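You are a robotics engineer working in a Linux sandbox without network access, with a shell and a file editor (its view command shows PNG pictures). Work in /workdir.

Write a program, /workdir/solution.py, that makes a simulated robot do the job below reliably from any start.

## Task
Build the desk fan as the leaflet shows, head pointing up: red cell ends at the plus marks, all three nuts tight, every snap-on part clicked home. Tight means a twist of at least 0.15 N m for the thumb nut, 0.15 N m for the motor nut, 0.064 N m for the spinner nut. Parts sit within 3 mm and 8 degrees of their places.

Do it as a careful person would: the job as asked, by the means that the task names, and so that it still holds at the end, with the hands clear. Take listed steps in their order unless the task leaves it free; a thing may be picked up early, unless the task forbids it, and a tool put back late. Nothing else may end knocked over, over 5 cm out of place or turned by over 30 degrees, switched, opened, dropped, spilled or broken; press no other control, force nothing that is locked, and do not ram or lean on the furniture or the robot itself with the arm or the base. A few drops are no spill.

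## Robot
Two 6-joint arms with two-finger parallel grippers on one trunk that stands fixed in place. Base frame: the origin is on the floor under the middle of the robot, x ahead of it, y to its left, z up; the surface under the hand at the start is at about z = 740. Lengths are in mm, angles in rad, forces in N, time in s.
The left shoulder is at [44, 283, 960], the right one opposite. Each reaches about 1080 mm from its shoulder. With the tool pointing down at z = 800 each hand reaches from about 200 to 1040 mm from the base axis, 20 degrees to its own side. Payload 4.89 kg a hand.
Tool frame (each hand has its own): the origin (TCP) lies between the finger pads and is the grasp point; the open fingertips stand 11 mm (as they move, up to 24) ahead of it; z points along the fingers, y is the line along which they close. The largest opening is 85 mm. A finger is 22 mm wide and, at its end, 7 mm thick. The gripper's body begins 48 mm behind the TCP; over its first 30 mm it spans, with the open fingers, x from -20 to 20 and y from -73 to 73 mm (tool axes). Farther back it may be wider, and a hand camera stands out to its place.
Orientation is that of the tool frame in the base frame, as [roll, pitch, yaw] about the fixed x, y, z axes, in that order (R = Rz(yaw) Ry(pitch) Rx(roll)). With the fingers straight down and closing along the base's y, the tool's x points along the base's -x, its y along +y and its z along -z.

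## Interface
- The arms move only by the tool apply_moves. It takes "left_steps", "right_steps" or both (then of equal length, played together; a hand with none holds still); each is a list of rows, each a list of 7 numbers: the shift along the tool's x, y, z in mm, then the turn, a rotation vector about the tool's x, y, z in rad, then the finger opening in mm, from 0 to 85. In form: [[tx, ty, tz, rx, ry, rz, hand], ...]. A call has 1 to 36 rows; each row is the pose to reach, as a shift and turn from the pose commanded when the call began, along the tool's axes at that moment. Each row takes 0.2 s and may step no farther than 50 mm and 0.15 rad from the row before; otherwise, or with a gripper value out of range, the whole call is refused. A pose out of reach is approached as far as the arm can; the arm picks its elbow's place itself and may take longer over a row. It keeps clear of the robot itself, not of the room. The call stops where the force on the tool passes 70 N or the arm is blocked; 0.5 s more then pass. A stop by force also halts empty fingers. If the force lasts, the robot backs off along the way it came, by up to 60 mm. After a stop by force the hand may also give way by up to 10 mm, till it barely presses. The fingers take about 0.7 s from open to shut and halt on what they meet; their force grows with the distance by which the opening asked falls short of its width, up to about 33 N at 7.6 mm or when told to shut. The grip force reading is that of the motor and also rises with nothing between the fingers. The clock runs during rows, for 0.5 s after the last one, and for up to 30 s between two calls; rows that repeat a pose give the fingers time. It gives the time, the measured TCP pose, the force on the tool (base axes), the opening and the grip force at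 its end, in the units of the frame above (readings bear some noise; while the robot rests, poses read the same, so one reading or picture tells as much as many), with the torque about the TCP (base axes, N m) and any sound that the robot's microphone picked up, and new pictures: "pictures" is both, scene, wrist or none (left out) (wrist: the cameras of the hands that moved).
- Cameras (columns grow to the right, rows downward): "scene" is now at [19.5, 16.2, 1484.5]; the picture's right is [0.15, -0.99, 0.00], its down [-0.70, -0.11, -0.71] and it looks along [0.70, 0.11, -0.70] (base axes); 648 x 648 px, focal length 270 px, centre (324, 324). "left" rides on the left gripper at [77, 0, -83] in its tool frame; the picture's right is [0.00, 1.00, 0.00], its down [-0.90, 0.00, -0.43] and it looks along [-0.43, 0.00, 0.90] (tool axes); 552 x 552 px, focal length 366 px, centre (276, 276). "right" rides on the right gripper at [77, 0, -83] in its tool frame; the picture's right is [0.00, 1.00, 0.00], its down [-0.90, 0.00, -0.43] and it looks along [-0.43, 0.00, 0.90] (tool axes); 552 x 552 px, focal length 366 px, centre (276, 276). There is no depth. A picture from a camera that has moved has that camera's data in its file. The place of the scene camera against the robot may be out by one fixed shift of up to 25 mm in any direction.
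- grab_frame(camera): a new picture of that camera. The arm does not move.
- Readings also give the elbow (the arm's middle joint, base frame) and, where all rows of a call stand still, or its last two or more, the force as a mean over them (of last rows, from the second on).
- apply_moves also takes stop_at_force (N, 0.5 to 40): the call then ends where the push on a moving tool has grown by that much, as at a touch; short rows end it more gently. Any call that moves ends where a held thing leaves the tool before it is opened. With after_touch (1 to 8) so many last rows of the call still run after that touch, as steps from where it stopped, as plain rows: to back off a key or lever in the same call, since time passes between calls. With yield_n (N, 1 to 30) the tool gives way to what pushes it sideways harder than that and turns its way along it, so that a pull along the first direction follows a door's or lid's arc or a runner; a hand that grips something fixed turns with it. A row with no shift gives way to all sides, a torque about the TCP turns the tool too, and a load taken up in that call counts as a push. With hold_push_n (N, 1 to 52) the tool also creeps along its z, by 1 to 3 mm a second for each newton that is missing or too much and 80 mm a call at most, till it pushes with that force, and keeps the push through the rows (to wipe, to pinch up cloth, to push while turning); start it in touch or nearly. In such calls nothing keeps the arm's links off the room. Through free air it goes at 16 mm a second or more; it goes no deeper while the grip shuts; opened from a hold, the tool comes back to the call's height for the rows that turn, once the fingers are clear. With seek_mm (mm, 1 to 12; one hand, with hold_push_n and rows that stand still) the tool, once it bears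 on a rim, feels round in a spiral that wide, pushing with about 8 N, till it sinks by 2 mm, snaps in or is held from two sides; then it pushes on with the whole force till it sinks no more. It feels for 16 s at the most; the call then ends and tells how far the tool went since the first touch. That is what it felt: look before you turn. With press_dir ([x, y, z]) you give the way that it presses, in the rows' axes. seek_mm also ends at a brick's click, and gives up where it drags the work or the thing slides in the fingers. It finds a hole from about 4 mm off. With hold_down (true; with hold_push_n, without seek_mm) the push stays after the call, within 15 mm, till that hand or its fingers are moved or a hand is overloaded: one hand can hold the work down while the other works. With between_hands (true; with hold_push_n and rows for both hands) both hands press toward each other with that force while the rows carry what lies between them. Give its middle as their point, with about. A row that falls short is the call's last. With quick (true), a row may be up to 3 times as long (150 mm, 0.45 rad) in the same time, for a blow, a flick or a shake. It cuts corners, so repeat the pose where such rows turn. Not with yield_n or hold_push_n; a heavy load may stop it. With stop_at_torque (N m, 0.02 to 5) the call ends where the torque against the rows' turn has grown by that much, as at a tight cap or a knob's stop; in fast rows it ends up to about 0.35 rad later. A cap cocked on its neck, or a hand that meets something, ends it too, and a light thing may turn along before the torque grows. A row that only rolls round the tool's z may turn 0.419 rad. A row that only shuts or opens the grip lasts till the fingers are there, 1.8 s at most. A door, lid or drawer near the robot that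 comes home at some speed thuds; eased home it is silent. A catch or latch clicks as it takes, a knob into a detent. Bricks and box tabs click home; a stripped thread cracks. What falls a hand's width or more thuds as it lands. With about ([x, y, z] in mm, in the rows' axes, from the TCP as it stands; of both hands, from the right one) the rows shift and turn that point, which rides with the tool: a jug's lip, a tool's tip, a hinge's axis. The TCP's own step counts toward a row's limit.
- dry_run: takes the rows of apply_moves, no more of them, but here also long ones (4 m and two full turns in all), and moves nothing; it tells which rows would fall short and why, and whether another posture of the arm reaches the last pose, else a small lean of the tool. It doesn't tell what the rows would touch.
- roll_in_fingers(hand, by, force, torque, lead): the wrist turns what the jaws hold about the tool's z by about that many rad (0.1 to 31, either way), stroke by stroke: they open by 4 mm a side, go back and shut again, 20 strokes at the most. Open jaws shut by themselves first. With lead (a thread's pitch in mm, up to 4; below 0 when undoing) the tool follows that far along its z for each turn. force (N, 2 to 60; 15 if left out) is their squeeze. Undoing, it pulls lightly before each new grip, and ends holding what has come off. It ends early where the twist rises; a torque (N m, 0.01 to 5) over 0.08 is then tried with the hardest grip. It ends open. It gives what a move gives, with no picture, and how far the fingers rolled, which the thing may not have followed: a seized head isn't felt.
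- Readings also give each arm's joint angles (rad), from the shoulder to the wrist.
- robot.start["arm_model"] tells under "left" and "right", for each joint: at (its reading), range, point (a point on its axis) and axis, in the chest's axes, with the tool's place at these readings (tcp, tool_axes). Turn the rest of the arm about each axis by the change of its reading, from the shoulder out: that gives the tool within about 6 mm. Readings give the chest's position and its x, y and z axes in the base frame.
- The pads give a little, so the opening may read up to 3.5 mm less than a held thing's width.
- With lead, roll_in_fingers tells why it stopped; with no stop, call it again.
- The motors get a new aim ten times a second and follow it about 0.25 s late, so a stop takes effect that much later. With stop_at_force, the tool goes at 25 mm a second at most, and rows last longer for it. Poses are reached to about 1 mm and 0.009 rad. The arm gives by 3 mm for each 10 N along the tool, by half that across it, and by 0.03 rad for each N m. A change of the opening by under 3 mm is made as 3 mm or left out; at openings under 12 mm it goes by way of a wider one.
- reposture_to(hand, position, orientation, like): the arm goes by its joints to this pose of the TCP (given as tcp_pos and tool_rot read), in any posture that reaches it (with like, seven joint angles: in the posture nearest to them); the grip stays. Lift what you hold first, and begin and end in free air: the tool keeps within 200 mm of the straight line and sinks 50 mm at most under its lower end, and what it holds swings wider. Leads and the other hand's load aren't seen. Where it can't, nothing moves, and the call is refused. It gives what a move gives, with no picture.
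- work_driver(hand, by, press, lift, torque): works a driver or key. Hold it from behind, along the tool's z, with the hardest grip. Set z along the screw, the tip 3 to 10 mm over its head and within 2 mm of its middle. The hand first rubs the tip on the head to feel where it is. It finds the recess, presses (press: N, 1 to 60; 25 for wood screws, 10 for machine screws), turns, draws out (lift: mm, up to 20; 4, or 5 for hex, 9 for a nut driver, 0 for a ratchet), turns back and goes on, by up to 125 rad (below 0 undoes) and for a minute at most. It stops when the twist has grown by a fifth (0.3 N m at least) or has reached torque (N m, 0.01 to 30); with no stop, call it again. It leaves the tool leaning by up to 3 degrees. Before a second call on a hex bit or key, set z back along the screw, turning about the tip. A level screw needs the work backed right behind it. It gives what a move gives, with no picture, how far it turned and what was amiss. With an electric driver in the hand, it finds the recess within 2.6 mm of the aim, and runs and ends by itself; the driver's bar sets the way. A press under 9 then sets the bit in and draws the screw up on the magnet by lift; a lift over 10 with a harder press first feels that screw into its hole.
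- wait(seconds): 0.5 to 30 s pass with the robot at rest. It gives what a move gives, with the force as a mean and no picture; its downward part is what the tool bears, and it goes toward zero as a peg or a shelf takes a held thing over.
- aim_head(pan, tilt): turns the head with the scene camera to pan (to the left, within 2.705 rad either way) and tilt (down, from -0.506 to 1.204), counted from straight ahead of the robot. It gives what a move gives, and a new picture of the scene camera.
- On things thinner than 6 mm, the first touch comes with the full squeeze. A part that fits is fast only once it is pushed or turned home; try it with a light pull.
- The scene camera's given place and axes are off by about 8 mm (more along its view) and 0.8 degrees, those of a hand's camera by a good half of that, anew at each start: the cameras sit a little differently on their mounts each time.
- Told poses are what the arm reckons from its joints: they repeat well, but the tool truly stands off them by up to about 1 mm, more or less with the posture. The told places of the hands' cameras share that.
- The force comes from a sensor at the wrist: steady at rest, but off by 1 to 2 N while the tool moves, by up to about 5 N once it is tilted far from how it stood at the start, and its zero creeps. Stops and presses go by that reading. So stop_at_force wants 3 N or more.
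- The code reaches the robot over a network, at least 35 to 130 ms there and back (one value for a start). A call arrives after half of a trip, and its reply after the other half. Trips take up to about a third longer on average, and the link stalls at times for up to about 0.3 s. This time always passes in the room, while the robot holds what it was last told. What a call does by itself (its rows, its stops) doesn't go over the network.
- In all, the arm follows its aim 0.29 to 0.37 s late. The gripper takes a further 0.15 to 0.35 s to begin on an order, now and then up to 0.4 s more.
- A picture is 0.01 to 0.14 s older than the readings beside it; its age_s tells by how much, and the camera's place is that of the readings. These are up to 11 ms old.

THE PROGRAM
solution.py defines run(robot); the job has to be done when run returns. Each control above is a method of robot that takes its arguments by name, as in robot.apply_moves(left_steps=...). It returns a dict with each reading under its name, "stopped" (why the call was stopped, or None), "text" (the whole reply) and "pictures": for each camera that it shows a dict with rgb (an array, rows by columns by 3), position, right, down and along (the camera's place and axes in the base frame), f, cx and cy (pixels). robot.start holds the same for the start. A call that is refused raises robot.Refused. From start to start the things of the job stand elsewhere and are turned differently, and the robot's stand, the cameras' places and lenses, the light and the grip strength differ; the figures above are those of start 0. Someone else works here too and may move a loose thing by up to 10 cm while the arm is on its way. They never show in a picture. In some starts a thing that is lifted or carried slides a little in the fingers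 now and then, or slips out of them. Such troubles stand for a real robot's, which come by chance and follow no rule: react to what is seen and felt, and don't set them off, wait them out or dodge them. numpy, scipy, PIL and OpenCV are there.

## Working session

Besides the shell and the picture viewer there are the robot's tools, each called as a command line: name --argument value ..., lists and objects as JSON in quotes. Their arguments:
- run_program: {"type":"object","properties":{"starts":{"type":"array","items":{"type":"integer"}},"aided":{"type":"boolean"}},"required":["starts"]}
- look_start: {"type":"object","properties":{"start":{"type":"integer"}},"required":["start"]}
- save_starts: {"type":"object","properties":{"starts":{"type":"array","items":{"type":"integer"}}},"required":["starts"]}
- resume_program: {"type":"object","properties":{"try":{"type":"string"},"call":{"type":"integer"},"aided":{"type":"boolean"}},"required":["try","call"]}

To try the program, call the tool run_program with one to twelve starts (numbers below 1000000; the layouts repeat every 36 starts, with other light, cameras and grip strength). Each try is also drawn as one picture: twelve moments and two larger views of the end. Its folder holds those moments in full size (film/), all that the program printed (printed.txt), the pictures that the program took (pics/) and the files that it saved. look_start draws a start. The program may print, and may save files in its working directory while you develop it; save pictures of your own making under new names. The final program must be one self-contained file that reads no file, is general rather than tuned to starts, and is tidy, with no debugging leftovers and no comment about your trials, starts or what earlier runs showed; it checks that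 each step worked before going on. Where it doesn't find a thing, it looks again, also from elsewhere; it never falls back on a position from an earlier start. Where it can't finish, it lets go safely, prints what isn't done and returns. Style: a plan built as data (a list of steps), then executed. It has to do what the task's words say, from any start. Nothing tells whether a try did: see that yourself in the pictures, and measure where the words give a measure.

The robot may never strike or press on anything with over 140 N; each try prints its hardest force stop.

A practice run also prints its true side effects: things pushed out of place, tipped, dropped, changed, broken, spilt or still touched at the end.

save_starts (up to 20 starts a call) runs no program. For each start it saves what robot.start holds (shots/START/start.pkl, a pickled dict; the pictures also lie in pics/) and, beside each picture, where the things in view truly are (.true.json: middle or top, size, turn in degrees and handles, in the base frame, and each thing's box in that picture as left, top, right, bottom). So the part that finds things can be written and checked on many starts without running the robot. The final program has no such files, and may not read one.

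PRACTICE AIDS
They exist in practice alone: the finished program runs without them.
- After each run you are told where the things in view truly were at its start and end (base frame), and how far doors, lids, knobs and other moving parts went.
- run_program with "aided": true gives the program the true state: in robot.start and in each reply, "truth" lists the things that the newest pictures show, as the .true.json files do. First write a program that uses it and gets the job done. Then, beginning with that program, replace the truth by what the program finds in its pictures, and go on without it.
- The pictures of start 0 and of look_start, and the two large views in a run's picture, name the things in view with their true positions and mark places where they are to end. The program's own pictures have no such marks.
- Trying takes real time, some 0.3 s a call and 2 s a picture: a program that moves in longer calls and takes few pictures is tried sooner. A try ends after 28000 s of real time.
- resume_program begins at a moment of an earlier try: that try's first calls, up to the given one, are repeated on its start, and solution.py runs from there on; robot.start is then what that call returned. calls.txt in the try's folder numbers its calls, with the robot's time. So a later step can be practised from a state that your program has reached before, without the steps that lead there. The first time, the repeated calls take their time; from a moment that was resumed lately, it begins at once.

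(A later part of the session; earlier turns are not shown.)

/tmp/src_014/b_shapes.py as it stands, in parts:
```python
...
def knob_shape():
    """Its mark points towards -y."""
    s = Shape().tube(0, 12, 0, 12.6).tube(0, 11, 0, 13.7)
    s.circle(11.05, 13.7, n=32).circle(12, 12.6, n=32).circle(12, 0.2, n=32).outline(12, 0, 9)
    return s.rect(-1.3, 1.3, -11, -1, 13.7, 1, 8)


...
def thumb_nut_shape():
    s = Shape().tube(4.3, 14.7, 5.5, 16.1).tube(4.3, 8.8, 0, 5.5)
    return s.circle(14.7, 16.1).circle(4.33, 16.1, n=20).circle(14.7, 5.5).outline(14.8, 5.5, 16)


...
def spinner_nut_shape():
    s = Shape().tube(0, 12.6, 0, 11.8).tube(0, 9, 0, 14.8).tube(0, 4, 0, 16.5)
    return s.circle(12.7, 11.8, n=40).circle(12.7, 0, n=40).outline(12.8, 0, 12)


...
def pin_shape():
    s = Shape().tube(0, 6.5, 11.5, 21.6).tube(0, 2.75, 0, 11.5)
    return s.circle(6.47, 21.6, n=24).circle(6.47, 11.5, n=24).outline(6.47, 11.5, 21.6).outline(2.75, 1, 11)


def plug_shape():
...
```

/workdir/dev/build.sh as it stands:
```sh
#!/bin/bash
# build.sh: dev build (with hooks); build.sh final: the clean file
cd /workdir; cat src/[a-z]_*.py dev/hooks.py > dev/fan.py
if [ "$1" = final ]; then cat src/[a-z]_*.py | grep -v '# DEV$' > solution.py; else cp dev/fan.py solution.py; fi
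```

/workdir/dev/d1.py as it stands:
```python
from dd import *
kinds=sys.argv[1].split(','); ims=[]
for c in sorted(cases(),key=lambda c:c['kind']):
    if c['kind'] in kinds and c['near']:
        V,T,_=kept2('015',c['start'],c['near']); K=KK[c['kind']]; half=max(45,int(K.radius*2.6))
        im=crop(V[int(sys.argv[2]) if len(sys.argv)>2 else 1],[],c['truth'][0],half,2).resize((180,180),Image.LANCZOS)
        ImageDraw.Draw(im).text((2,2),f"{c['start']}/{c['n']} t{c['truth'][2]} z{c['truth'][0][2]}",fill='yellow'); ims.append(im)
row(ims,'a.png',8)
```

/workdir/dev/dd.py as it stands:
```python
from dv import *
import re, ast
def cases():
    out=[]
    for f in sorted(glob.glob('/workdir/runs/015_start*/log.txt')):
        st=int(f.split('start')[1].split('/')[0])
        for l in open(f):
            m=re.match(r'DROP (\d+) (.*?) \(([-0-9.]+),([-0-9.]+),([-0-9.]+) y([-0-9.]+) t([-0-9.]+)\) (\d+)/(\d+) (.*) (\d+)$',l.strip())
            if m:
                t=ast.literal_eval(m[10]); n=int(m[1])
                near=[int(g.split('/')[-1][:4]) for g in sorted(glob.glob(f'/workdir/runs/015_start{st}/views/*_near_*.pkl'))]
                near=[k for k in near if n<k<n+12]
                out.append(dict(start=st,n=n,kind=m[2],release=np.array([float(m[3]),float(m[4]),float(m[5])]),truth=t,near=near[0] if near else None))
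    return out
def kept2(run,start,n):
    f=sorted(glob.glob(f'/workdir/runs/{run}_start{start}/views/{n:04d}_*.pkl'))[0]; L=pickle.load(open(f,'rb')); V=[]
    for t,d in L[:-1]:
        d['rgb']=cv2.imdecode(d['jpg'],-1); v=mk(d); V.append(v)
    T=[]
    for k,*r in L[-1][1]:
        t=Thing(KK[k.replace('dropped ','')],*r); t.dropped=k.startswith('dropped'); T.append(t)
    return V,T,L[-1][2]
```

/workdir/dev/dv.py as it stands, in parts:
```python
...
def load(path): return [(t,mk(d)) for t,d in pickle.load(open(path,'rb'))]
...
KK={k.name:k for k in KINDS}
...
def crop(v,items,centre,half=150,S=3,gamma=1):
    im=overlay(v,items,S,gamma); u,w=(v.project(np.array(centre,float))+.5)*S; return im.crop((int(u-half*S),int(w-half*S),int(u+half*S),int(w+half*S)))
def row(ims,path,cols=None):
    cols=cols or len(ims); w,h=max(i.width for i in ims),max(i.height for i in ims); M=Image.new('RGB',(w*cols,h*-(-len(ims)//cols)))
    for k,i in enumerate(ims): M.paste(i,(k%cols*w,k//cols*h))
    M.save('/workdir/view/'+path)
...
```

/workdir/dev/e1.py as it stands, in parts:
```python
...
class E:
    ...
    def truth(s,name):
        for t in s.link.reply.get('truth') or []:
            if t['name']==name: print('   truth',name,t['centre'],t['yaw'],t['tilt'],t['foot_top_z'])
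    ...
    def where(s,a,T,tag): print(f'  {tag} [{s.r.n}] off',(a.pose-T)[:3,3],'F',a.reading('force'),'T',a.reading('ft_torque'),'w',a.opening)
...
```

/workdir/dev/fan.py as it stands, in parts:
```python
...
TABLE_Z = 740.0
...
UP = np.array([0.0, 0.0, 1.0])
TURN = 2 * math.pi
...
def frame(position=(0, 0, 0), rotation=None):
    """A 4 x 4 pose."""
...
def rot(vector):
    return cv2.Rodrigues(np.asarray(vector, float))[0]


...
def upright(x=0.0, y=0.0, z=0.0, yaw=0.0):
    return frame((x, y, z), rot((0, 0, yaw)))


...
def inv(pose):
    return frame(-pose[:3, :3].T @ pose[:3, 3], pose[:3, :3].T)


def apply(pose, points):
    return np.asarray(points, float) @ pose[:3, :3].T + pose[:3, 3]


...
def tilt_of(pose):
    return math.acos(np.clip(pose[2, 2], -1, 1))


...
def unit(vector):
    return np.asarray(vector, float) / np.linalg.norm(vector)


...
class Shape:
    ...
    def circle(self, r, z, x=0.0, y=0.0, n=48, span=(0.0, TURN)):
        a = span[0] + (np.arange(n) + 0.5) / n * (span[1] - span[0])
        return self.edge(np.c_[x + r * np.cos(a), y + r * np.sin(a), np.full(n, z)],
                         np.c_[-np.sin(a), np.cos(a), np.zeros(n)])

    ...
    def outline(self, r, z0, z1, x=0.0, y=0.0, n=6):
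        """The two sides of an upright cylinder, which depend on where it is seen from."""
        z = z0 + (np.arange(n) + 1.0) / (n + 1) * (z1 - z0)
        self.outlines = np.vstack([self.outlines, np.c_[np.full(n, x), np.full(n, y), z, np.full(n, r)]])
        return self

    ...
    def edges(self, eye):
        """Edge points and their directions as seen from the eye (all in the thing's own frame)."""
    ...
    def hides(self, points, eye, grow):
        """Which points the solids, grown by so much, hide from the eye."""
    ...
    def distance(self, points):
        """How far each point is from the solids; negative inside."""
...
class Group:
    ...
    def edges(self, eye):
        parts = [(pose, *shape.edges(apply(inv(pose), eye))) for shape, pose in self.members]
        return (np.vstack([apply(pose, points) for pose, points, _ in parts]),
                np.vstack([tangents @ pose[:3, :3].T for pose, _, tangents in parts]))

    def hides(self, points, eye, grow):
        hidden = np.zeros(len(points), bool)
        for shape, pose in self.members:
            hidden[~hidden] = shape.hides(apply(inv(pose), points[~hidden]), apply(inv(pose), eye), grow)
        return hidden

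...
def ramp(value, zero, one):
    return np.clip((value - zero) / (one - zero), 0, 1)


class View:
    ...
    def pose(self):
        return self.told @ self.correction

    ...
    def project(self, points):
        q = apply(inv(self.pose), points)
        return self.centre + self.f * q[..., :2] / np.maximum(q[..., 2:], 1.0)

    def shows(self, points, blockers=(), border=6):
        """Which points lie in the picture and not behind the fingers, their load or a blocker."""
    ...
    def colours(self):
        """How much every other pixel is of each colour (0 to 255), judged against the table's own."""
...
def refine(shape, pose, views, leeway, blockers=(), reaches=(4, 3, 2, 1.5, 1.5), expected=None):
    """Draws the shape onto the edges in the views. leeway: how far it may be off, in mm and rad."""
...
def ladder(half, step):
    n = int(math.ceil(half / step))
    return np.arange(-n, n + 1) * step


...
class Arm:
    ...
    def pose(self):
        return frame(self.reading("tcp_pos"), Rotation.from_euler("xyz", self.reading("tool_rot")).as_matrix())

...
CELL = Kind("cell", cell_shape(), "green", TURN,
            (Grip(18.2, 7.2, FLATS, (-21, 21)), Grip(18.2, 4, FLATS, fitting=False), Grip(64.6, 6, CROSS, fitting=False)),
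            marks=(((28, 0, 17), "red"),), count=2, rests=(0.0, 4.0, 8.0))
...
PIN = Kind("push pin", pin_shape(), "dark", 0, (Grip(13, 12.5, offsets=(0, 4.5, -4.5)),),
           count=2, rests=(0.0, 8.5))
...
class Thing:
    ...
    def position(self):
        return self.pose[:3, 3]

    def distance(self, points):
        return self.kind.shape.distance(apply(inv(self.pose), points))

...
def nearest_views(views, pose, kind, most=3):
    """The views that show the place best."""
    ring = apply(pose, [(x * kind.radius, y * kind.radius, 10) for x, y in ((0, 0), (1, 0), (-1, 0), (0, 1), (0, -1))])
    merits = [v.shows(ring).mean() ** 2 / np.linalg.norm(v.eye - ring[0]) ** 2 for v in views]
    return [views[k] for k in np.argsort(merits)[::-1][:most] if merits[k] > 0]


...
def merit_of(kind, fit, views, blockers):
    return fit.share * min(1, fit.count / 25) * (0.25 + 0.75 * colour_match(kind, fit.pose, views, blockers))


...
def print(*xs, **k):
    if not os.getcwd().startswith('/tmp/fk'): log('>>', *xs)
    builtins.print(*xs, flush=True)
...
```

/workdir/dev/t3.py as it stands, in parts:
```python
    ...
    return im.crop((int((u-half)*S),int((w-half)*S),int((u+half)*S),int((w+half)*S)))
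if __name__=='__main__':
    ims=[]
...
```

View /workdir/view/a.png

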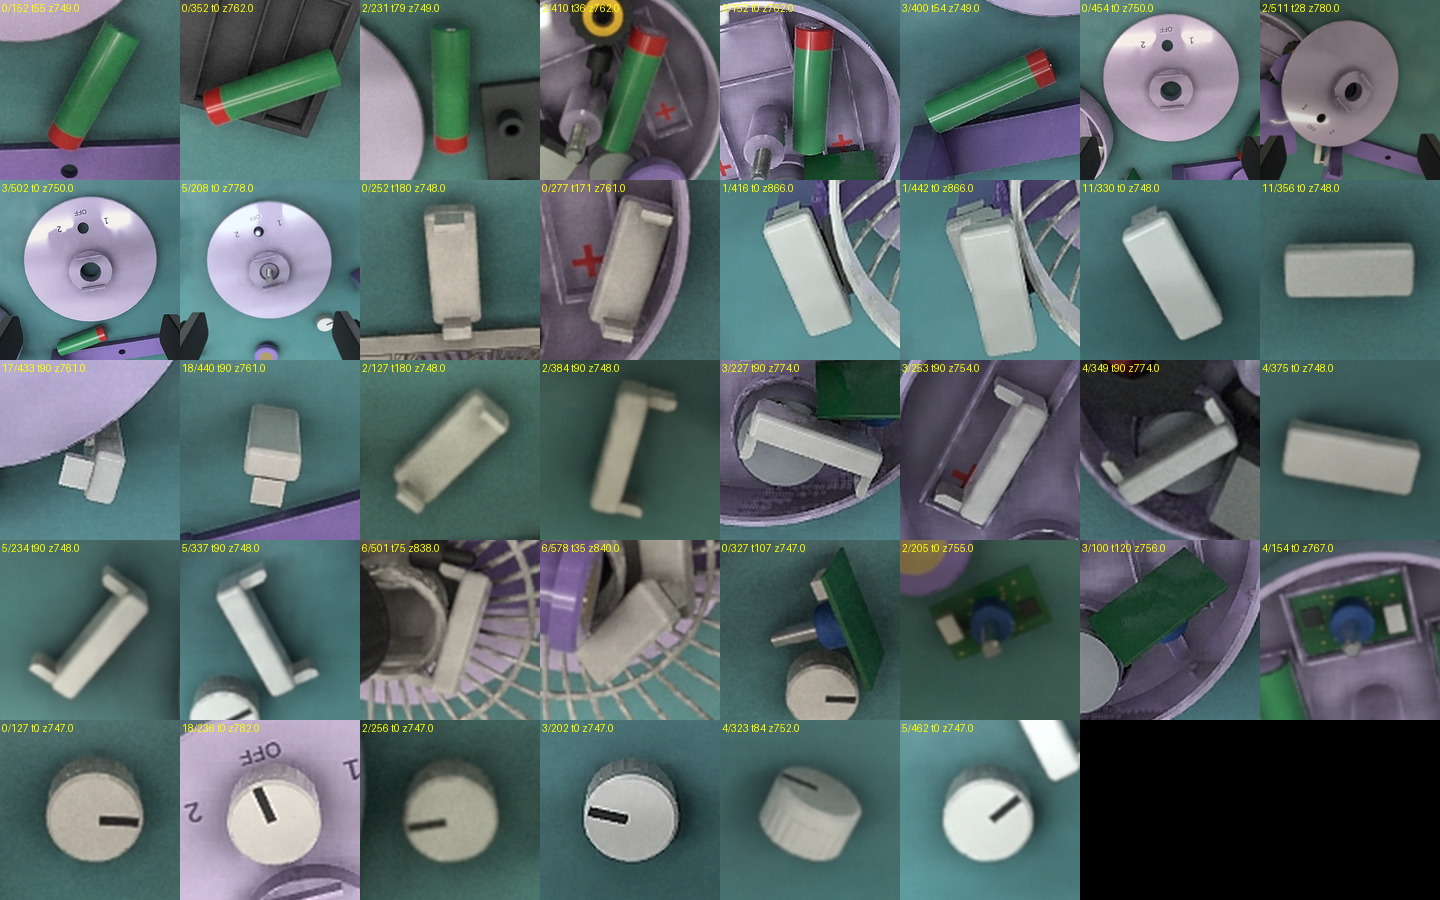

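```bash
cd /workdir/dev && python3 d1.py "motor,motor nut,thumb nut,hub plug" && cp ../view/a.png ../view/b.png && python3 d1.py "push pin,spinner nut,motor guard" 
```

```text
(no output)
```

View /workdir/view/b.png

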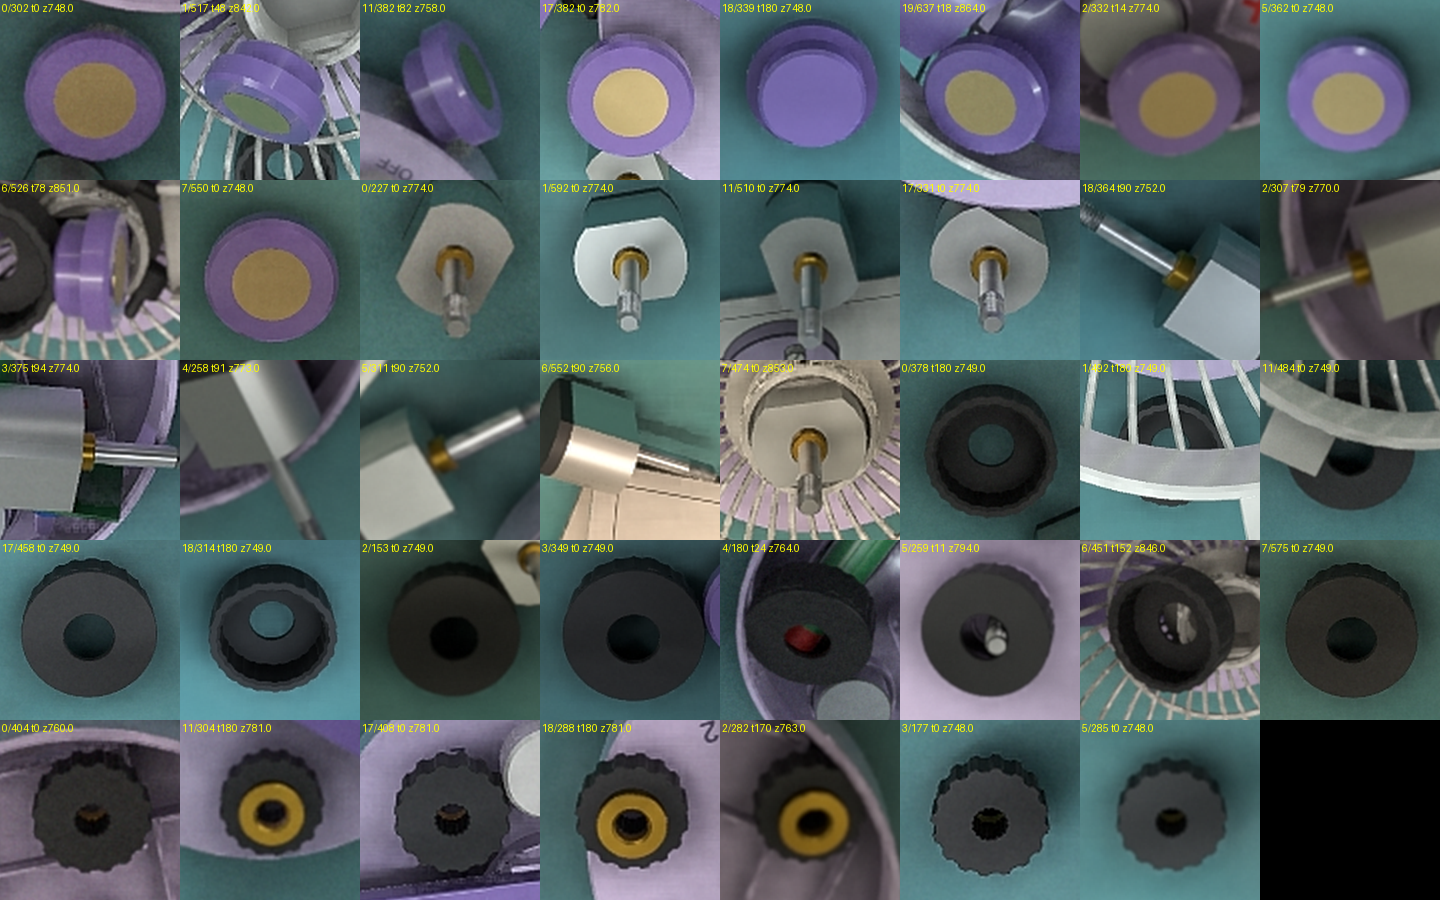

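View /workdir/view/a.png

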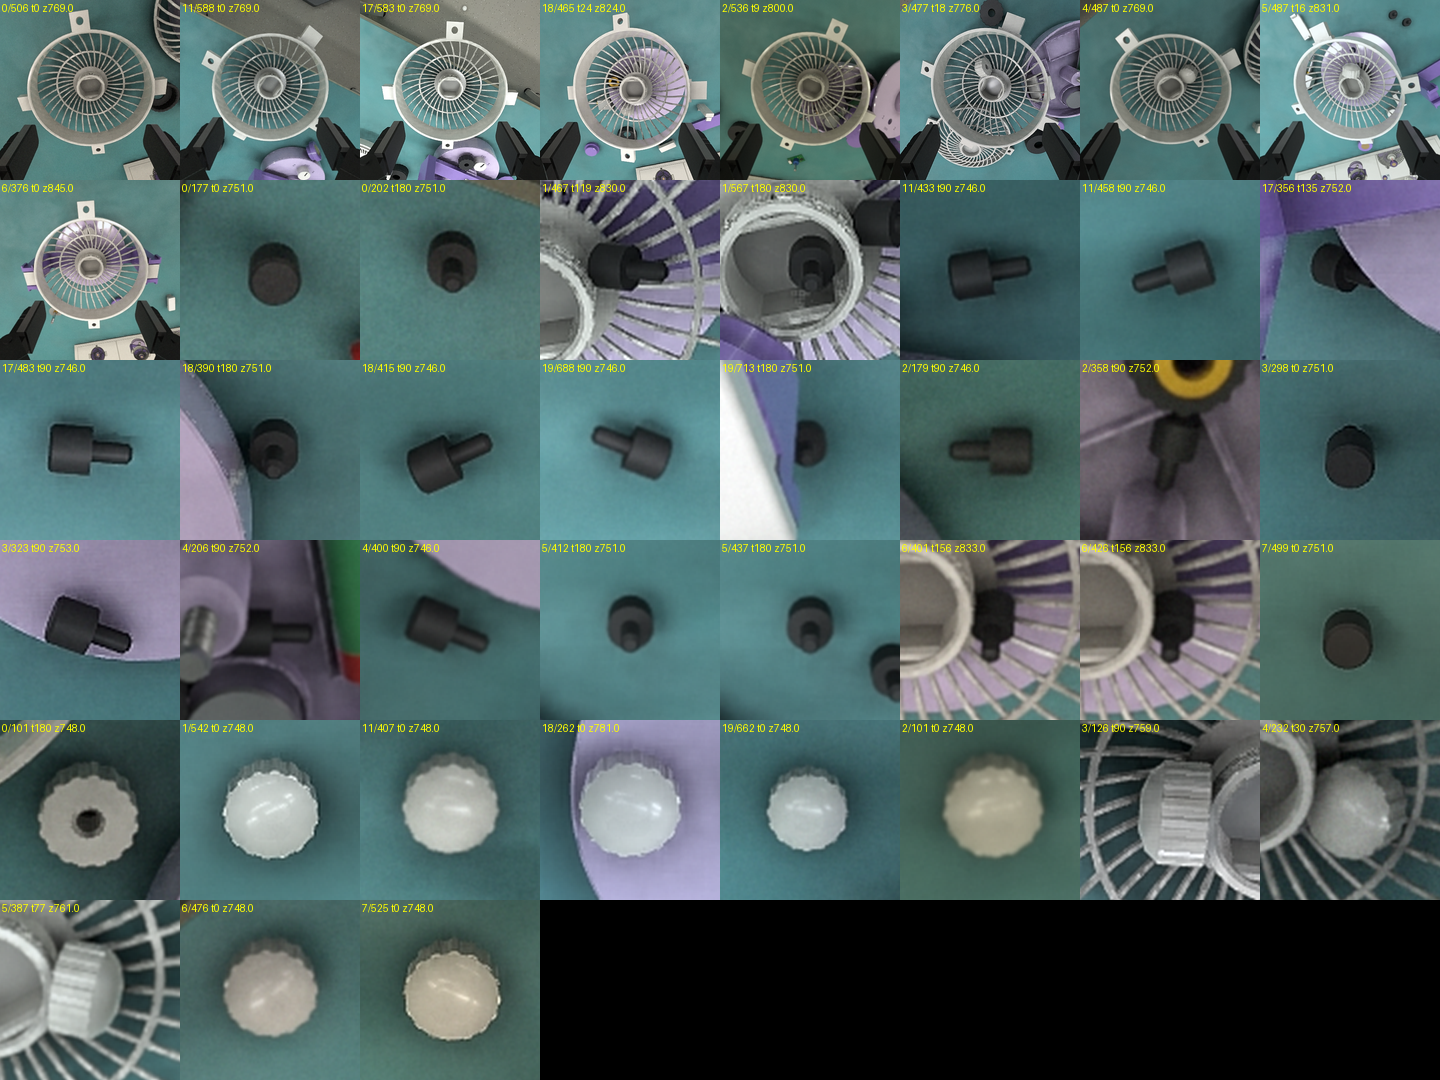

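```bash
cd /workdir
cat > dev/d2.py <<'EOF'
from dd import *
names=['table','violet','bright','lilac','dark','mesh','green','red','gold','blue','dim']
from collections import defaultdict
S=defaultdict(list)
for c in cases():
    if c['near']:
        V,T,_=kept2('015',c['start'],c['near']); K=KK[c['kind']]; v=V[1]; p=np.array(c['truth'][0],float)
        u=v.project(p)/2; r=0.6*min(K.radius,30)*v.f/np.linalg.norm(v.eye-p)/2
        y,x=np.ogrid[:276,:276]; m=np.hypot(x-u[0],y-u[1])<r
        S[c['kind']].append([v.colours[n][m].mean()/255 for n in names])
print(' '*14,' '.join(f'{n:>9}' for n in names))
for k,L in S.items():
    L=np.array(L); print(f'{k:14}',' '.join(f'{a:4.2f}/{b:4.2f}' for a,b in zip(np.median(L,0),L.min(0))))
EOF
cd dev && python3 d2.py
```

```text
                   table    violet    bright     lilac      dark      mesh     green       red      gold      blue       dim
ballast        0.00/0.00 0.00/0.00 1.00/1.00 0.00/0.00 0.00/0.00 1.00/1.00 0.00/0.00 0.00/0.00 0.00/0.00 0.00/0.00 0.05/0.00
spinner nut    0.00/0.00 0.00/0.00 1.00/0.80 0.36/0.00 0.00/0.00 1.00/0.99 0.00/0.00 0.00/0.00 0.00/0.00 0.00/0.00 0.00/0.00
speed knob     0.00/0.00 0.00/0.00 0.94/0.89 0.56/0.37 0.06/0.02 1.00/1.00 0.00/0.00 0.00/0.00 0.00/0.00 0.00/0.00 0.07/0.03
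cell           0.17/0.02 0.04/0.00 0.00/0.00 0.04/0.00 0.04/0.00 0.09/0.00 0.58/0.55 0.00/0.00 0.00/0.00 0.00/0.00 0.56/0.52
push pin       0.00/0.00 0.00/0.00 0.00/0.00 0.00/0.00 0.95/0.71 1.00/0.74 0.00/0.00 0.00/0.00 0.00/0.00 0.00/0.00 1.00/0.97
motor          0.00/0.00 0.00/0.00 0.64/0.20 0.02/0.00 0.07/0.03 0.73/0.32 0.00/0.00 0.02/0.00 0.19/0.00 0.00/0.00 0.43/0.25
pivot cap      0.12/0.00 0.00/0.00 0.76/0.43 0.31/0.01 0.06/0.00 0.85/0.61 0.00/0.00 0.00/0.00 0.00/0.00 0.00/0.00 0.25/0.03
hub plug       0.00/0.00 0.36/0.21 0.04/0.00 0.36/0.21 0.00/0.00 0.04/0.00 0.00/0.00 0.00/0.00 0.59/0.00 0.00/0.00 0.41/0.13
speed board    0.19/0.02 0.11/0.01 0.07/0.00 0.12/0.01 0.03/0.02 0.12/0.02 0.25/0.08 0.00/0.00 0.00/0.00 0.22/0.03 0.85/0.83
motor nut      0.14/0.00 0.00/0.00 0.00/0.00 0.00/0.00 0.70/0.24 0.87/0.77 0.00/0.00 0.00/0.00 0.00/0.00 0.00/0.00 1.00/0.37
thumb nut      0.00/0.00 0.01/0.00 0.00/0.00 0.01/0.00 0.88/0.06 0.88/0.06 0.00/0.00 0.02/0.00 0.09/0.03 0.00/0.00 1.00/0.61
rotor          0.03/0.00 0.95/0.93 0.00/0.00 0.95/0.93 0.00/0.00 0.01/0.00 0.00/0.00 0.04/0.02 0.00/0.00 0.00/0.00 0.90/0.81
deck           0.09/0.00 0.83/0.78 0.04/0.00 0.83/0.78 0.02/0.01 0.16/0.01 0.00/0.00 0.00/0.00 0.00/0.00 0.00/0.00 0.38/0.26
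domed guard    0.00/0.00 0.00/0.00 0.86/0.72 0.01/0.00 0.13/0.00 1.00/0.98 0.00/0.00 0.00/0.00 0.00/0.00 0.00/0.00 0.31/0.00
motor guard    0.00/0.00 0.00/0.00 0.73/0.54 0.07/0.03 0.25/0.23 1.00/0.98 0.00/0.00 0.00/0.00 0.00/0.00 0.00/0.00 0.45/0.38
yoke           0.22/0.00 0.75/0.54 0.02/0.00 0.75/0.54 0.01/0.00 0.04/0.02 0.00/0.00 0.00/0.00 0.00/0.00 0.00/0.00 0.47/0.43
```

```bash
cd /workdir && python3 - <<'EOF'
import re
p='src/b_shapes.py'; s=open(p).read()
s=s.replace('''    s.circle(11.05, 13.7, n=32).circle(12, 12.6, n=32).circle(12, 0.2, n=32).outline(12, 0, 9)
''','''    s.circle(11.05, 13.7, n=32).circle(12, 12.6, n=32).circle(12, 0.2, n=32).outline(12, 0, 9).circle(4, 0, n=20)
''')
s=s.replace('''    return s.circle(14.7, 16.1).circle(4.33, 16.1, n=20).circle(14.7, 5.5).outline(14.8, 5.5, 16)
''','''    s.circle(8.5, 0, n=32).circle(4.5, 0, n=20)
    return s.circle(14.7, 16.1).circle(4.33, 16.1, n=20).circle(14.7, 5.5).outline(14.8, 5.5, 16)
''')
s=s.replace('''    return s.circle(12.7, 11.8, n=40).circle(12.7, 0, n=40).outline(12.8, 0, 12)
''','''    return s.circle(12.7, 11.8, n=40).circle(12.7, 0, n=40).outline(12.8, 0, 12).circle(3.5, 0, n=20)
''')
s=s.replace('''    return s.circle(6.47, 21.6, n=24).circle(6.47, 11.5, n=24).outline(6.47, 11.5, 21.6).outline(2.75, 1, 11)
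''','''    s.circle(6.47, 21.6, n=24).circle(6.47, 11.5, n=24)
    return s.outline(6.47, 11.5, 21.6).outline(2.75, 1, 11)
''')
open(p,'w').write(s)
EOF
dev/build.sh; cat > dev/hunt.py <<'EOF'
from dd import *
from scipy.spatial import ConvexHull
import time
RNG = np.random.default_rng(0)
def sh_middle(s): return sum(s.extent) / 2
def looks(s):
    if not hasattr(s, '_looks'):
        mid = sh_middle(s); table = np.zeros((2, 19, 36, 56, 3), np.float32)
        for i, j in np.ndindex(19, 36):
            eye = mid + 280 * rot((0, 0, j * TURN / 36)) @ rot((0, i * TURN / 36, 0)) @ UP
            points, tangents = s.edges(eye)
            seen = np.flatnonzero(~s.hides(points, eye, -0.25) & (np.abs(tangents @ unit(eye - mid)) < 0.93))
            pick = seen[np.linspace(0, len(seen) - 1, 56).astype(int)]
            table[:, i, j] = points[pick] - mid, tangents[pick]
        s._looks = table
    return s._looks
HUES = {'speed board': ('green', 'blue')}
def hues(kind): return HUES.get(kind.name) or ({kind.colour, *(c for _, c in kind.marks)} - {None, 'table', 'dim'})
def pix(view, q):
    return np.clip(np.rint(view.centre + view.f * q[..., :2] / q[..., 2:]).astype(int), 0, np.array(view.rgb.shape[1::-1]) - 1)
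SQUARE = np.array([rot(t) for t in ((0,0,0),(0,0,0),(math.pi,0,0),(math.pi/2,0,0),(-math.pi/2,0,0),(0,math.pi/2,0),(0,-math.pi/2,0))])
class Hunt:
    def __init__(self, kind, views, things):
        self.kind, self.views, self.things = kind, views, things
        self.middle = sh_middle(kind.shape); cloud = kind.shape.cloud - self.middle
        self.size = np.linalg.norm(cloud, axis=1).max()
        self.hull = RNG.permutation(cloud[ConvexHull(cloud).vertices])[:120].astype('f4'); self.skin = (0.85 * RNG.permutation(cloud)[:24]).astype('f4')
        self.clouds = [apply(t.pose, t.kind.shape.cloud) for t in things]
        self.tree = cKDTree(np.vstack(self.clouds))
        self.colour = [self.novelty(v) for v in views]; self.maps = {}
    def novelty(self, view):
        share = np.minimum(sum(view.colours[h].astype('f4') for h in hues(self.kind)) / 255, 1); out = share.copy()
        for cloud in self.clouds:
            mask = np.zeros(share.shape, np.uint8); x, y = (view.project(cloud[view.shows(cloud, border=0)]) / 2).astype(int).T
            if len(x):
                mask[y, x] = 1; mask = cv2.morphologyEx(mask, cv2.MORPH_CLOSE, np.ones((7, 7))); mask = cv2.dilate(mask, np.ones((3, 3))) > 0
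                out[mask] *= 1 - 0.8 * min(1, 1.5 * share[mask].mean())
        return out
    def soft(self, k, slack):
        """edge maps tolerant to slack px"""
        n = int(round(slack))
        if (k, n) not in self.maps:
            maps = self.views[k].edge_maps
            if n: maps = np.array([cv2.GaussianBlur(cv2.dilate(m, cv2.getStructuringElement(cv2.MORPH_ELLIPSE, (2 * n + 1,) * 2)), (0, 0), 0.6 * n) for m in maps])
            self.maps[k, n] = np.array([cv2.subtract(m, (CLUT * cv2.blur(m, (41, 41))).astype(np.uint8)) for m in maps])
        return self.maps[k, n]
    def scores(self, centres, turns, slack):
        edge, colour, count = np.zeros(len(centres)), np.zeros(len(centres)), np.zeros(len(centres))
        table = looks(self.kind.shape)
        for k, view in enumerate(self.views):
            maps = self.soft(k, slack * view.f / (view.eye[2] - TABLE_Z - 15))
            for a in range(0, len(centres), 3000):
                s = slice(a, a + 3000); R = (view.pose[:3, :3].T @ turns[s]).astype('f4'); c = apply(inv(view.pose), centres[s]).astype('f4')[:, None]
                x, y, z = -(c @ R)[:, 0].T
                points, tangents = table[:, np.rint(np.arctan2(np.hypot(x, y), z) * 36 / TURN).astype(int), np.rint(np.arctan2(y, x) * 36 / TURN).astype(int) % 36]
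                Rt = R.transpose(0, 2, 1); q, t = points @ Rt + c, tangents @ Rt
                along = t[..., :2] - q[..., :2] / q[..., 2:] * t[..., 2:]
                d = np.rint(np.arctan2(along[..., 0], -along[..., 1]) * (8 / math.pi)).astype(int) % 8
                p = pix(view, q); seen = view.shows(centres[s])
                edge[s] += seen * maps[d, p[..., 1], p[..., 0]].mean(1) / 255
                p = pix(view, self.skin @ Rt + c) // 2
                colour[s] += seen * self.colour[k][p[..., 1], p[..., 0]].mean(1); count[s] += seen
        return edge / np.maximum(count, 1.5) * (FLOOR + colour / np.maximum(count, 1))
    def rested(self, centres, turns):
        low = TABLE_Z - (turns[:, 2].astype('f4') @ self.hull.T).min(1)
        free = self.tree.query(centres, distance_upper_bound=self.size + 2)[0] == np.inf
        centres[:, 2] = np.where(free, low, np.maximum(low, centres[:, 2]))
        return centres
    def spots(self, place, span):
        step = max(3, self.size / 5); top = self.tree.data[np.hypot(*(self.tree.data[:, :2] - place[:2]).T) < span, 2].max(initial=TABLE_Z)
        g = np.stack(np.meshgrid(place[0] + ladder(span, step), place[1] + ladder(span, step), np.arange(TABLE_Z + 7, min(top, 900) + 0.7 * self.size, 7)), -1).reshape(-1, 3)
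        near = self.tree.query(g, distance_upper_bound=self.size)[0]
        g = g[((g[:, 2] < TABLE_Z + 0.8 * self.size) | (near < 0.8 * self.size)) & (near > 2.5)]
        total, count = np.zeros(len(g)), np.zeros(len(g))
        for view, colour in zip(self.views, self.colour):
            seen = view.shows(g); p = pix(view, apply(inv(view.pose), g)) // 2
            total += seen * cv2.GaussianBlur(colour, (0, 0), 0.15 * self.size * view.f / (view.eye[2] - TABLE_Z))[p[:, 1], p[:, 0]]; count += seen
        return g, (total / np.maximum(count, 1.5)) ** POW, step
    def run(self, place, span, n=40000, chains=60):
        g, w, step = self.spots(place, span)
        centres = g[RNG.choice(len(g), n, p=w / w.sum())] + RNG.uniform(-step / 2, step / 2, (n, 3))
        turns = Rotation.random(n, RNG).as_matrix(); h = n // 2
        turns[:h] = (Rotation.from_rotvec(RNG.uniform(0, TURN, (h, 1)) * UP) * Rotation.from_rotvec(RNG.normal(0, 1, (h, 3)) * RNG.choice([0.03, 0.25], (h, 1)))).as_matrix() @ SQUARE[RNG.integers(7, size=h)]
        centres = self.rested(centres, turns); slack = 0.1 * self.size
        score = self.scores(centres, turns, slack)
        keep = self.distinct(centres, turns, score, chains); centres, turns = centres[keep], turns[keep]
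        for slack in slack * 0.75 ** np.arange(9):
            m = 40; k = len(centres); scale = RNG.uniform(0.5, 2.5, (k * m, 1)) * max(slack, .4); scale[::m] = 0
            T = Rotation.from_rotvec(RNG.normal(0, 1, (k * m, 3)) * scale / self.size).as_matrix() @ np.repeat(turns, m, 0)
            C = self.rested(np.repeat(centres, m, 0) + RNG.normal(0, 1, (k * m, 3)) * scale * [.6, .6, 1], T)
            S = self.scores(C, T, slack); best = S.reshape(k, m).argmax(1) + m * np.arange(k)
            centres, turns, score = C[best], T[best], S[best]
        keep = self.distinct(centres, turns, score, 10)
        return [(score[k], frame(centres[k] - turns[k] @ self.middle, turns[k])) for k in keep]
    def distinct(self, centres, turns, score, most):
        order = np.argsort(-score)[:4000]; axis = turns[order] @ self.kind.shape.laid[:3, 2]; key = np.c_[centres[order] / self.size, 0.7 * axis]
        if self.kind.period and self.kind is not CELL: key = np.c_[key, .4 * (turns[order][:, :, 0, None] * turns[order][:, None, :, 0]).reshape(-1, 9)]
        alive, keep = np.ones(len(order), bool), []
        while alive.any() and len(keep) < most:
            k = alive.argmax(); keep.append(order[k]); alive &= np.linalg.norm(key - key[k], axis=1) > 0.35
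        return keep
    def judge(self, pose):
        kind = self.kind; c = apply(pose, self.middle)
        near = [t for t in self.things if math.dist(t.position[:2], c[:2]) < t.kind.radius + self.size + 70]; blockers = [t.solid for t in near]
        fit = refine(kind.shape, pose, self.views, [3, 3, 3, .15, .15, .15], blockers, (3, 2, 1.5, 1.5))
        cloud = apply(fit.pose, kind.shape.cloud); room = min([t.distance(cloud).min() for t in near] + [cloud[:, 2].min() - TABLE_Z])
        return merit_of(kind, fit, self.views, blockers) * float(ramp(abs(room), 10, 2.5) * .7 + .3), fit, room
CLUT, FLOOR, POW = 0.6, 0.25, 4
def verdict(K, pose, truth):
    c = apply(pose, (0, 0, K.height / 2)); d = np.linalg.norm(c - truth[0]); dt = abs(math.degrees(tilt_of(pose)) - truth[2]) if K is not CELL else 0
    return d, dt
if __name__ == '__main__':
    which, part, parts = sys.argv[1], int(sys.argv[2]), int(sys.argv[3]); kinds = sys.argv[4].split(',') if len(sys.argv) > 4 else None; out = {}
    for c in [c for c in sorted(cases(), key=lambda c: c['kind']) if c['near'] and (not kinds or c['kind'] in kinds)][part::parts]:
        t0 = time.time(); V, T, _ = kept2('015', c['start'], c['n'] if which == 'far' else c['near']); K = KK[c['kind']]
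        H = Hunt(K, V, [t for t in T if not t.lost]); L = H.run(*((c['release'], 200) if which == 'far' else (np.array(c['truth'][0]) + [5, -4, 0], 20 + .3 * K.radius)))
        J = [(*H.judge(p), s) for s, p in L]; J.sort(key=lambda j: -j[0]); vs = [verdict(K, j[1].pose, c['truth']) for j in J]
        ok = [d < 5 and dt < 20 for d, dt in vs]; close = [d < 8 + .3 * K.radius for d, dt in vs]
        out[c['start'], c['n']] = [(j[0], j[1].pose, j[3]) for j in J]
        print(f"{'OK ' if ok[0] else 'pos' if close[0] else 'BAD'} {c['kind']:12} {c['start']:2}/{c['n']} t{c['truth'][2]:<3} z{c['truth'][0][2]:.0f} d{vs[0][0]:.1f} dt{vs[0][1]:.0f} m{J[0][0]:.2f} s{J[0][3]:.2f} room{J[0][2]:.1f}", 
              f"| right #{ok.index(True)} m{J[ok.index(True)][0]:.2f} s{J[ok.index(True)][3]:.2f}" if any(ok) and not ok[0] else '', f'{time.time() - t0:.0f}s', flush=True)
    pickle.dump(out, open(f'/tmp/hunt_{which}_{part}.pkl', 'wb'))
EOF
cd dev; export OMP_NUM_THREADS=1 OPENBLAS_NUM_THREADS=1; (timeout 560 python3 hunt.py near 0 2 > /tmp/h0.txt 2>&1 &) ; timeout 560 python3 hunt.py near 1 2 > /tmp/h1.txt 2>&1; sleep 10; cat /tmp/h0.txt /tmp/h1.txt | cut -c1-3 | sort | uniq -c;  cat /tmp/h0.txt /tmp/h1.txt | grep -v ^OK | sort -k2,3
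```

```text
     12    
      8   F
     12 BAD
      2 Ind
    125 OK 
      2 Tra
     10 pos
                                                      ~~~~~^^^^^^^^^^^^^^^^^^^^^^^^^^^^^^^^^^^^^^^^^^^^^^^^^^^^^^^^^^^^^^^^^^^^^^^^^^^^^^^^^^^^^^^^^^^^^^^^^^^^^^^^^^
                                                      ~~~~~^^^^^^^^^^^^^^^^^^^^^^^^^^^^^^^^^^^^^^^^^^^^^^^^^^^^^^^^^^^^^^^^^^^^^^^^^^^^^^^^^^^^^^^^^^^^^^^^^^^^^^^^^^
           ~~~~^^^^^^^^^^^^^^^^^^^^^^^^^^^^^^^^^^^^^^^^^^^^^^^
           ~~~~^^^^^^^^^^^^^^^^^^^^^^^^^^^^^^^^^^^^^^^^^^^^^^^
  File "/workdir/dev/hunt.py", line 116, in <module>
  File "/workdir/dev/hunt.py", line 116, in <module>
  File "/workdir/dev/hunt.py", line 13, in looks
  File "/workdir/dev/hunt.py", line 13, in looks
  File "/workdir/dev/hunt.py", line 49, in scores
  File "/workdir/dev/hunt.py", line 49, in scores
  File "/workdir/dev/hunt.py", line 85, in run
  File "/workdir/dev/hunt.py", line 85, in run
Traceback (most recent call last):
Traceback (most recent call last):
pos domed guard   0/480 t25  z787 d5.4 dt5 m0.27 s0.20 room-3.6  4s
pos domed guard   2/486 t26  z788 d18.2 dt128 m0.71 s0.48 room-1.4 | right #1 m0.70 s0.54 3s
BAD hub plug      6/526 t78  z851 d50.6 dt97 m0.25 s0.09 room-4.5  2s
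IndexError: index 0 is out of bounds for axis 0 with size 0
IndexError: index 0 is out of bounds for axis 0 with size 0
BAD motor         5/311 t90  z752 d23.0 dt45 m0.24 s0.27 room-1.4 | right #1 m0.23 s0.39 2s
BAD motor         7/474 t0   z853 d57.2 dt114 m0.28 s0.09 room-4.5  2s
BAD motor guard   5/487 t16  z831 d37.8 dt129 m0.32 s0.24 room1.3  3s
BAD motor guard   6/376 t0   z845 d61.7 dt130 m0.22 s0.19 room0.9  3s
pos motor guard   2/536 t9   z800 d13.3 dt139 m0.34 s0.42 room-2.7 | right #2 m0.31 s0.34 3s
pos motor guard   3/477 t18  z776 d15.6 dt147 m0.52 s0.54 room-1.4 | right #6 m0.31 s0.34 3s
pos motor guard  18/465 t24  z824 d33.9 dt97 m0.31 s0.24 room-1.5  3s
BAD pivot cap     1/442 t0   z866 d17.5 dt4 m0.67 s0.24 room0.4  2s
BAD pivot cap     6/501 t75  z838 d44.4 dt34 m0.57 s0.11 room-3.7  2s
BAD pivot cap     6/578 t35  z840 d50.3 dt79 m0.34 s0.16 room-1.4  2s
pos pivot cap     3/253 t90  z754 d5.5 dt53 m0.54 s0.34 room1.9 | right #1 m0.46 s0.46 2s
pos pivot cap     5/337 t90  z748 d3.8 dt21 m0.50 s0.57 room0.5 | right #1 m0.48 s0.46 2s
BAD push pin      5/437 t180 z751 d28.4 dt1 m0.81 s0.70 room-0.0 | right #1 m0.56 s0.44 1s
BAD push pin      6/401 t156 z833 d11.6 dt133 m0.74 s0.33 room-2.5 | right #1 m0.71 s0.35 2s
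BAD push pin      6/426 t156 z833 d11.1 dt130 m0.81 s0.18 room-2.5 | right #1 m0.66 s0.18 2s
BAD rotor        19/611 t1   z864 d63.5 dt113 m0.35 s0.20 room-4.4  2s
pos spinner nut   0/101 t180 z748 d2.4 dt179 m0.64 s0.62 room4.2 | right #1 m0.61 s0.76 2s
pos thumb nut     2/282 t170 z763 d9.1 dt156 m0.28 s0.25 room-1.9 | right #1 m0.28 s0.33 2s
pos thumb nut    11/304 t180 z781 d6.5 dt176 m0.47 s0.42 room-1.5  2s
```

```bash
cd /workdir/dev && python3 - <<'EOF'
s=open('hunt.py').read()
s=s.replace('''            seen = np.flatnonzero(~s.hides(points, eye, -0.25) & (np.abs(tangents @ unit(eye - mid)) < 0.93))
''','''            poor = s.hides(points, eye, -0.25) | (np.abs(tangents @ unit(eye - mid)) > 0.93)
            seen = np.flatnonzero(poor == poor.min())
''')
s=s.replace('''        for cloud in self.clouds:
''','''        for cloud in sorted(self.clouds, key=lambda c: c[:, 2].max()):
''').replace("out[mask] *= 1 - 0.8 * min(1, 1.5 * share[mask].mean())","out[mask] = share[mask] * (1 - 0.8 * share[mask].mean())")
s=s.replace('''    def run(self, place, span, n=40000, chains=60):
        g, w, step = self.spots(place, span)
''','''    def run(self, pose, span, n=60000, chains=60):
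        place = apply(pose, self.middle)
        g, w, step = self.spots(place, span); w = w * (1 + 8 * np.exp(-((g - place)[:, :2] ** 2).sum(1) / 25 ** 2))
''')
s=s.replace('''        centres = self.rested(centres, turns); slack = 0.1 * self.size
''','''        turns[:n // 6] = Rotation.from_rotvec(RNG.normal(0, 0.15, (n // 6, 3))).as_matrix() @ pose[:3, :3]
        centres = self.rested(centres, turns); slack = min(0.1 * self.size, 4)
''')
s=s.replace('''        return merit_of(kind, fit, self.views, blockers) * float(ramp(abs(room), 10, 2.5) * .7 + .3), fit, room
''','''        score = self.scores(apply(fit.pose, self.middle)[None], fit.pose[None, :3, :3], 0.5)[0]
        return math.sqrt(fit.share * score) * (fit.count / 300) ** CNT * float(ramp(abs(room), 9, 1.5) * .7 + .3), fit, room
''').replace("CLUT, FLOOR, POW = 0.6, 0.25, 4","CLUT, FLOOR, POW, CNT = 0.6, 0.25, 4, 0.2")
s=s.replace("L = H.run(*((c['release'], 200) if which == 'far' else (np.array(c['truth'][0]) + [5, -4, 0], 20 + .3 * K.radius)))",
 "lost = next(t.pose for t in T if t.lost); L = H.run(*((lost, 200) if which == 'far' else (frame(np.array(c['truth'][0]) + [5, -4, -10], lost[:3, :3]), 20 + .3 * K.radius)))")
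open('hunt.py','w').write(s)
EOF
cat > hh.sh <<'EOF'
#!/bin/bash
cd /workdir/dev; export OMP_NUM_THREADS=1 OPENBLAS_NUM_THREADS=1
python3 ${PY:-hunt.py} $1 0 2 "${@:2}" > /tmp/h0.txt 2>&1 & python3 ${PY:-hunt.py} $1 1 2 "${@:2}" > /tmp/h1.txt 2>&1; wait
cat /tmp/h0.txt /tmp/h1.txt | cut -c1-3 | sort | uniq -c | tr '\n' ' '; echo;  cat /tmp/h0.txt /tmp/h1.txt | grep -v ^OK | cut -c1-120 | sort -k2,3
EOF
chmod +x hh.sh; ./hh.sh far
```

```text
     12 BAD     128 OK        9 pos 
pos domed guard  19/739 t180 z759 d30.3 dt26 m0.43 s0.43 room-0.1  2s
pos motor         3/375 t94  z774 d7.6 dt1 m0.31 s0.34 room-3.3  2s
BAD motor         6/552 t90  z756 d236.4 dt1 m0.17 s0.28 room-5.3  2s
BAD motor        11/510 t0   z774 d40.7 dt133 m0.30 s0.31 room0.3  2s
pos motor guard   5/487 t16  z831 d30.8 dt146 m0.30 s0.29 room1.5  3s
pos motor guard  18/465 t24  z824 d8.3 dt8 m0.27 s0.29 room-4.9  3s
BAD pivot cap     1/442 t0   z866 d16.3 dt2 m0.51 s0.38 room0.0  3s
BAD pivot cap     5/337 t90  z748 d242.8 dt65 m0.56 s0.68 room-0.6 | right #1 m0.55 s0.71 2s
BAD pivot cap     6/578 t35  z840 d25.4 dt121 m0.38 s0.27 room-0.9 | right #1 m0.37 s0.28 3s
BAD pivot cap    17/433 t90  z761 d132.8 dt89 m0.78 s0.84 room-0.1 | right #1 m0.63 s0.63 2s
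pos pivot cap     6/501 t75  z838 d9.0 dt29 m0.34 s0.33 room-1.8 | right #1 m0.34 s0.35 3s
BAD push pin      5/437 t180 z751 d28.2 dt3 m0.70 s0.70 room-0.7  2s
BAD push pin      6/426 t156 z833 d30.8 dt55 m0.51 s0.51 room-2.3 | right #6 m0.37 s0.44 2s
BAD push pin     17/356 t135 z752 d218.3 dt15 m0.26 s0.28 room-2.0  2s
pos push pin      4/206 t90  z752 d6.3 dt76 m0.38 s0.33 room-1.1  2s
pos push pin     11/458 t90  z746 d9.0 dt74 m0.59 s0.59 room1.3  2s
BAD rotor        19/611 t1   z864 d46.3 dt132 m0.23 s0.40 room-4.4  2s
BAD spinner nut   4/232 t30  z757 d180.7 dt7 m0.16 s0.52 room-8.3  2s
BAD spinner nut   5/387 t77  z761 d81.6 dt30 m0.46 s0.55 room-1.7  2s
pos thumb nut     2/282 t170 z763 d2.9 dt162 m0.46 s0.37 room-0.2  2s
pos thumb nut    11/304 t180 z781 d8.1 dt175 m0.54 s0.40 room-1.2 | right #2 m0.53 s0.38 2s
```

```bash
cd /workdir/dev && cat > d3.py <<'EOF'
from dd import *
which=sys.argv[1]; R={}
for k in (0,1): R.update(pickle.load(open(f'/tmp/hunt_{which}_{k}.pkl','rb')))
C={(c['start'],c['n']):c for c in cases()}; ims=[]
for a in sys.argv[2:]:
    key=tuple(map(int,a.split('/'))); c=C[key]; K=KK[c['kind']]; V,T,_=kept2('015',c['start'],c['n'] if which=='far' else c['near'])
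    pose=R[key][0][1]; cen=apply(pose,(0,0,K.height/2))
    for p in (c['truth'][0],cen):
        v=nearest_views(V,upright(*p),PIN)[0]; half=int(max(30,K.radius*1.7)*(1 if which=='far' else 1.6))
        im=crop(v,[(K.shape,pose,'red')],p,half,3).resize((240,240),Image.LANCZOS); ImageDraw.Draw(im).text((2,2),a+(' truth' if p is not cen else ' found'),fill='yellow'); ims.append(im)
row(ims,'a.png',6)
EOF
python3 d3.py far 11/510 3/375 17/433 5/337 11/458 19/611 11/304 2/282 5/487 18/465 17/356 19/739
```

```text
(no output)
```

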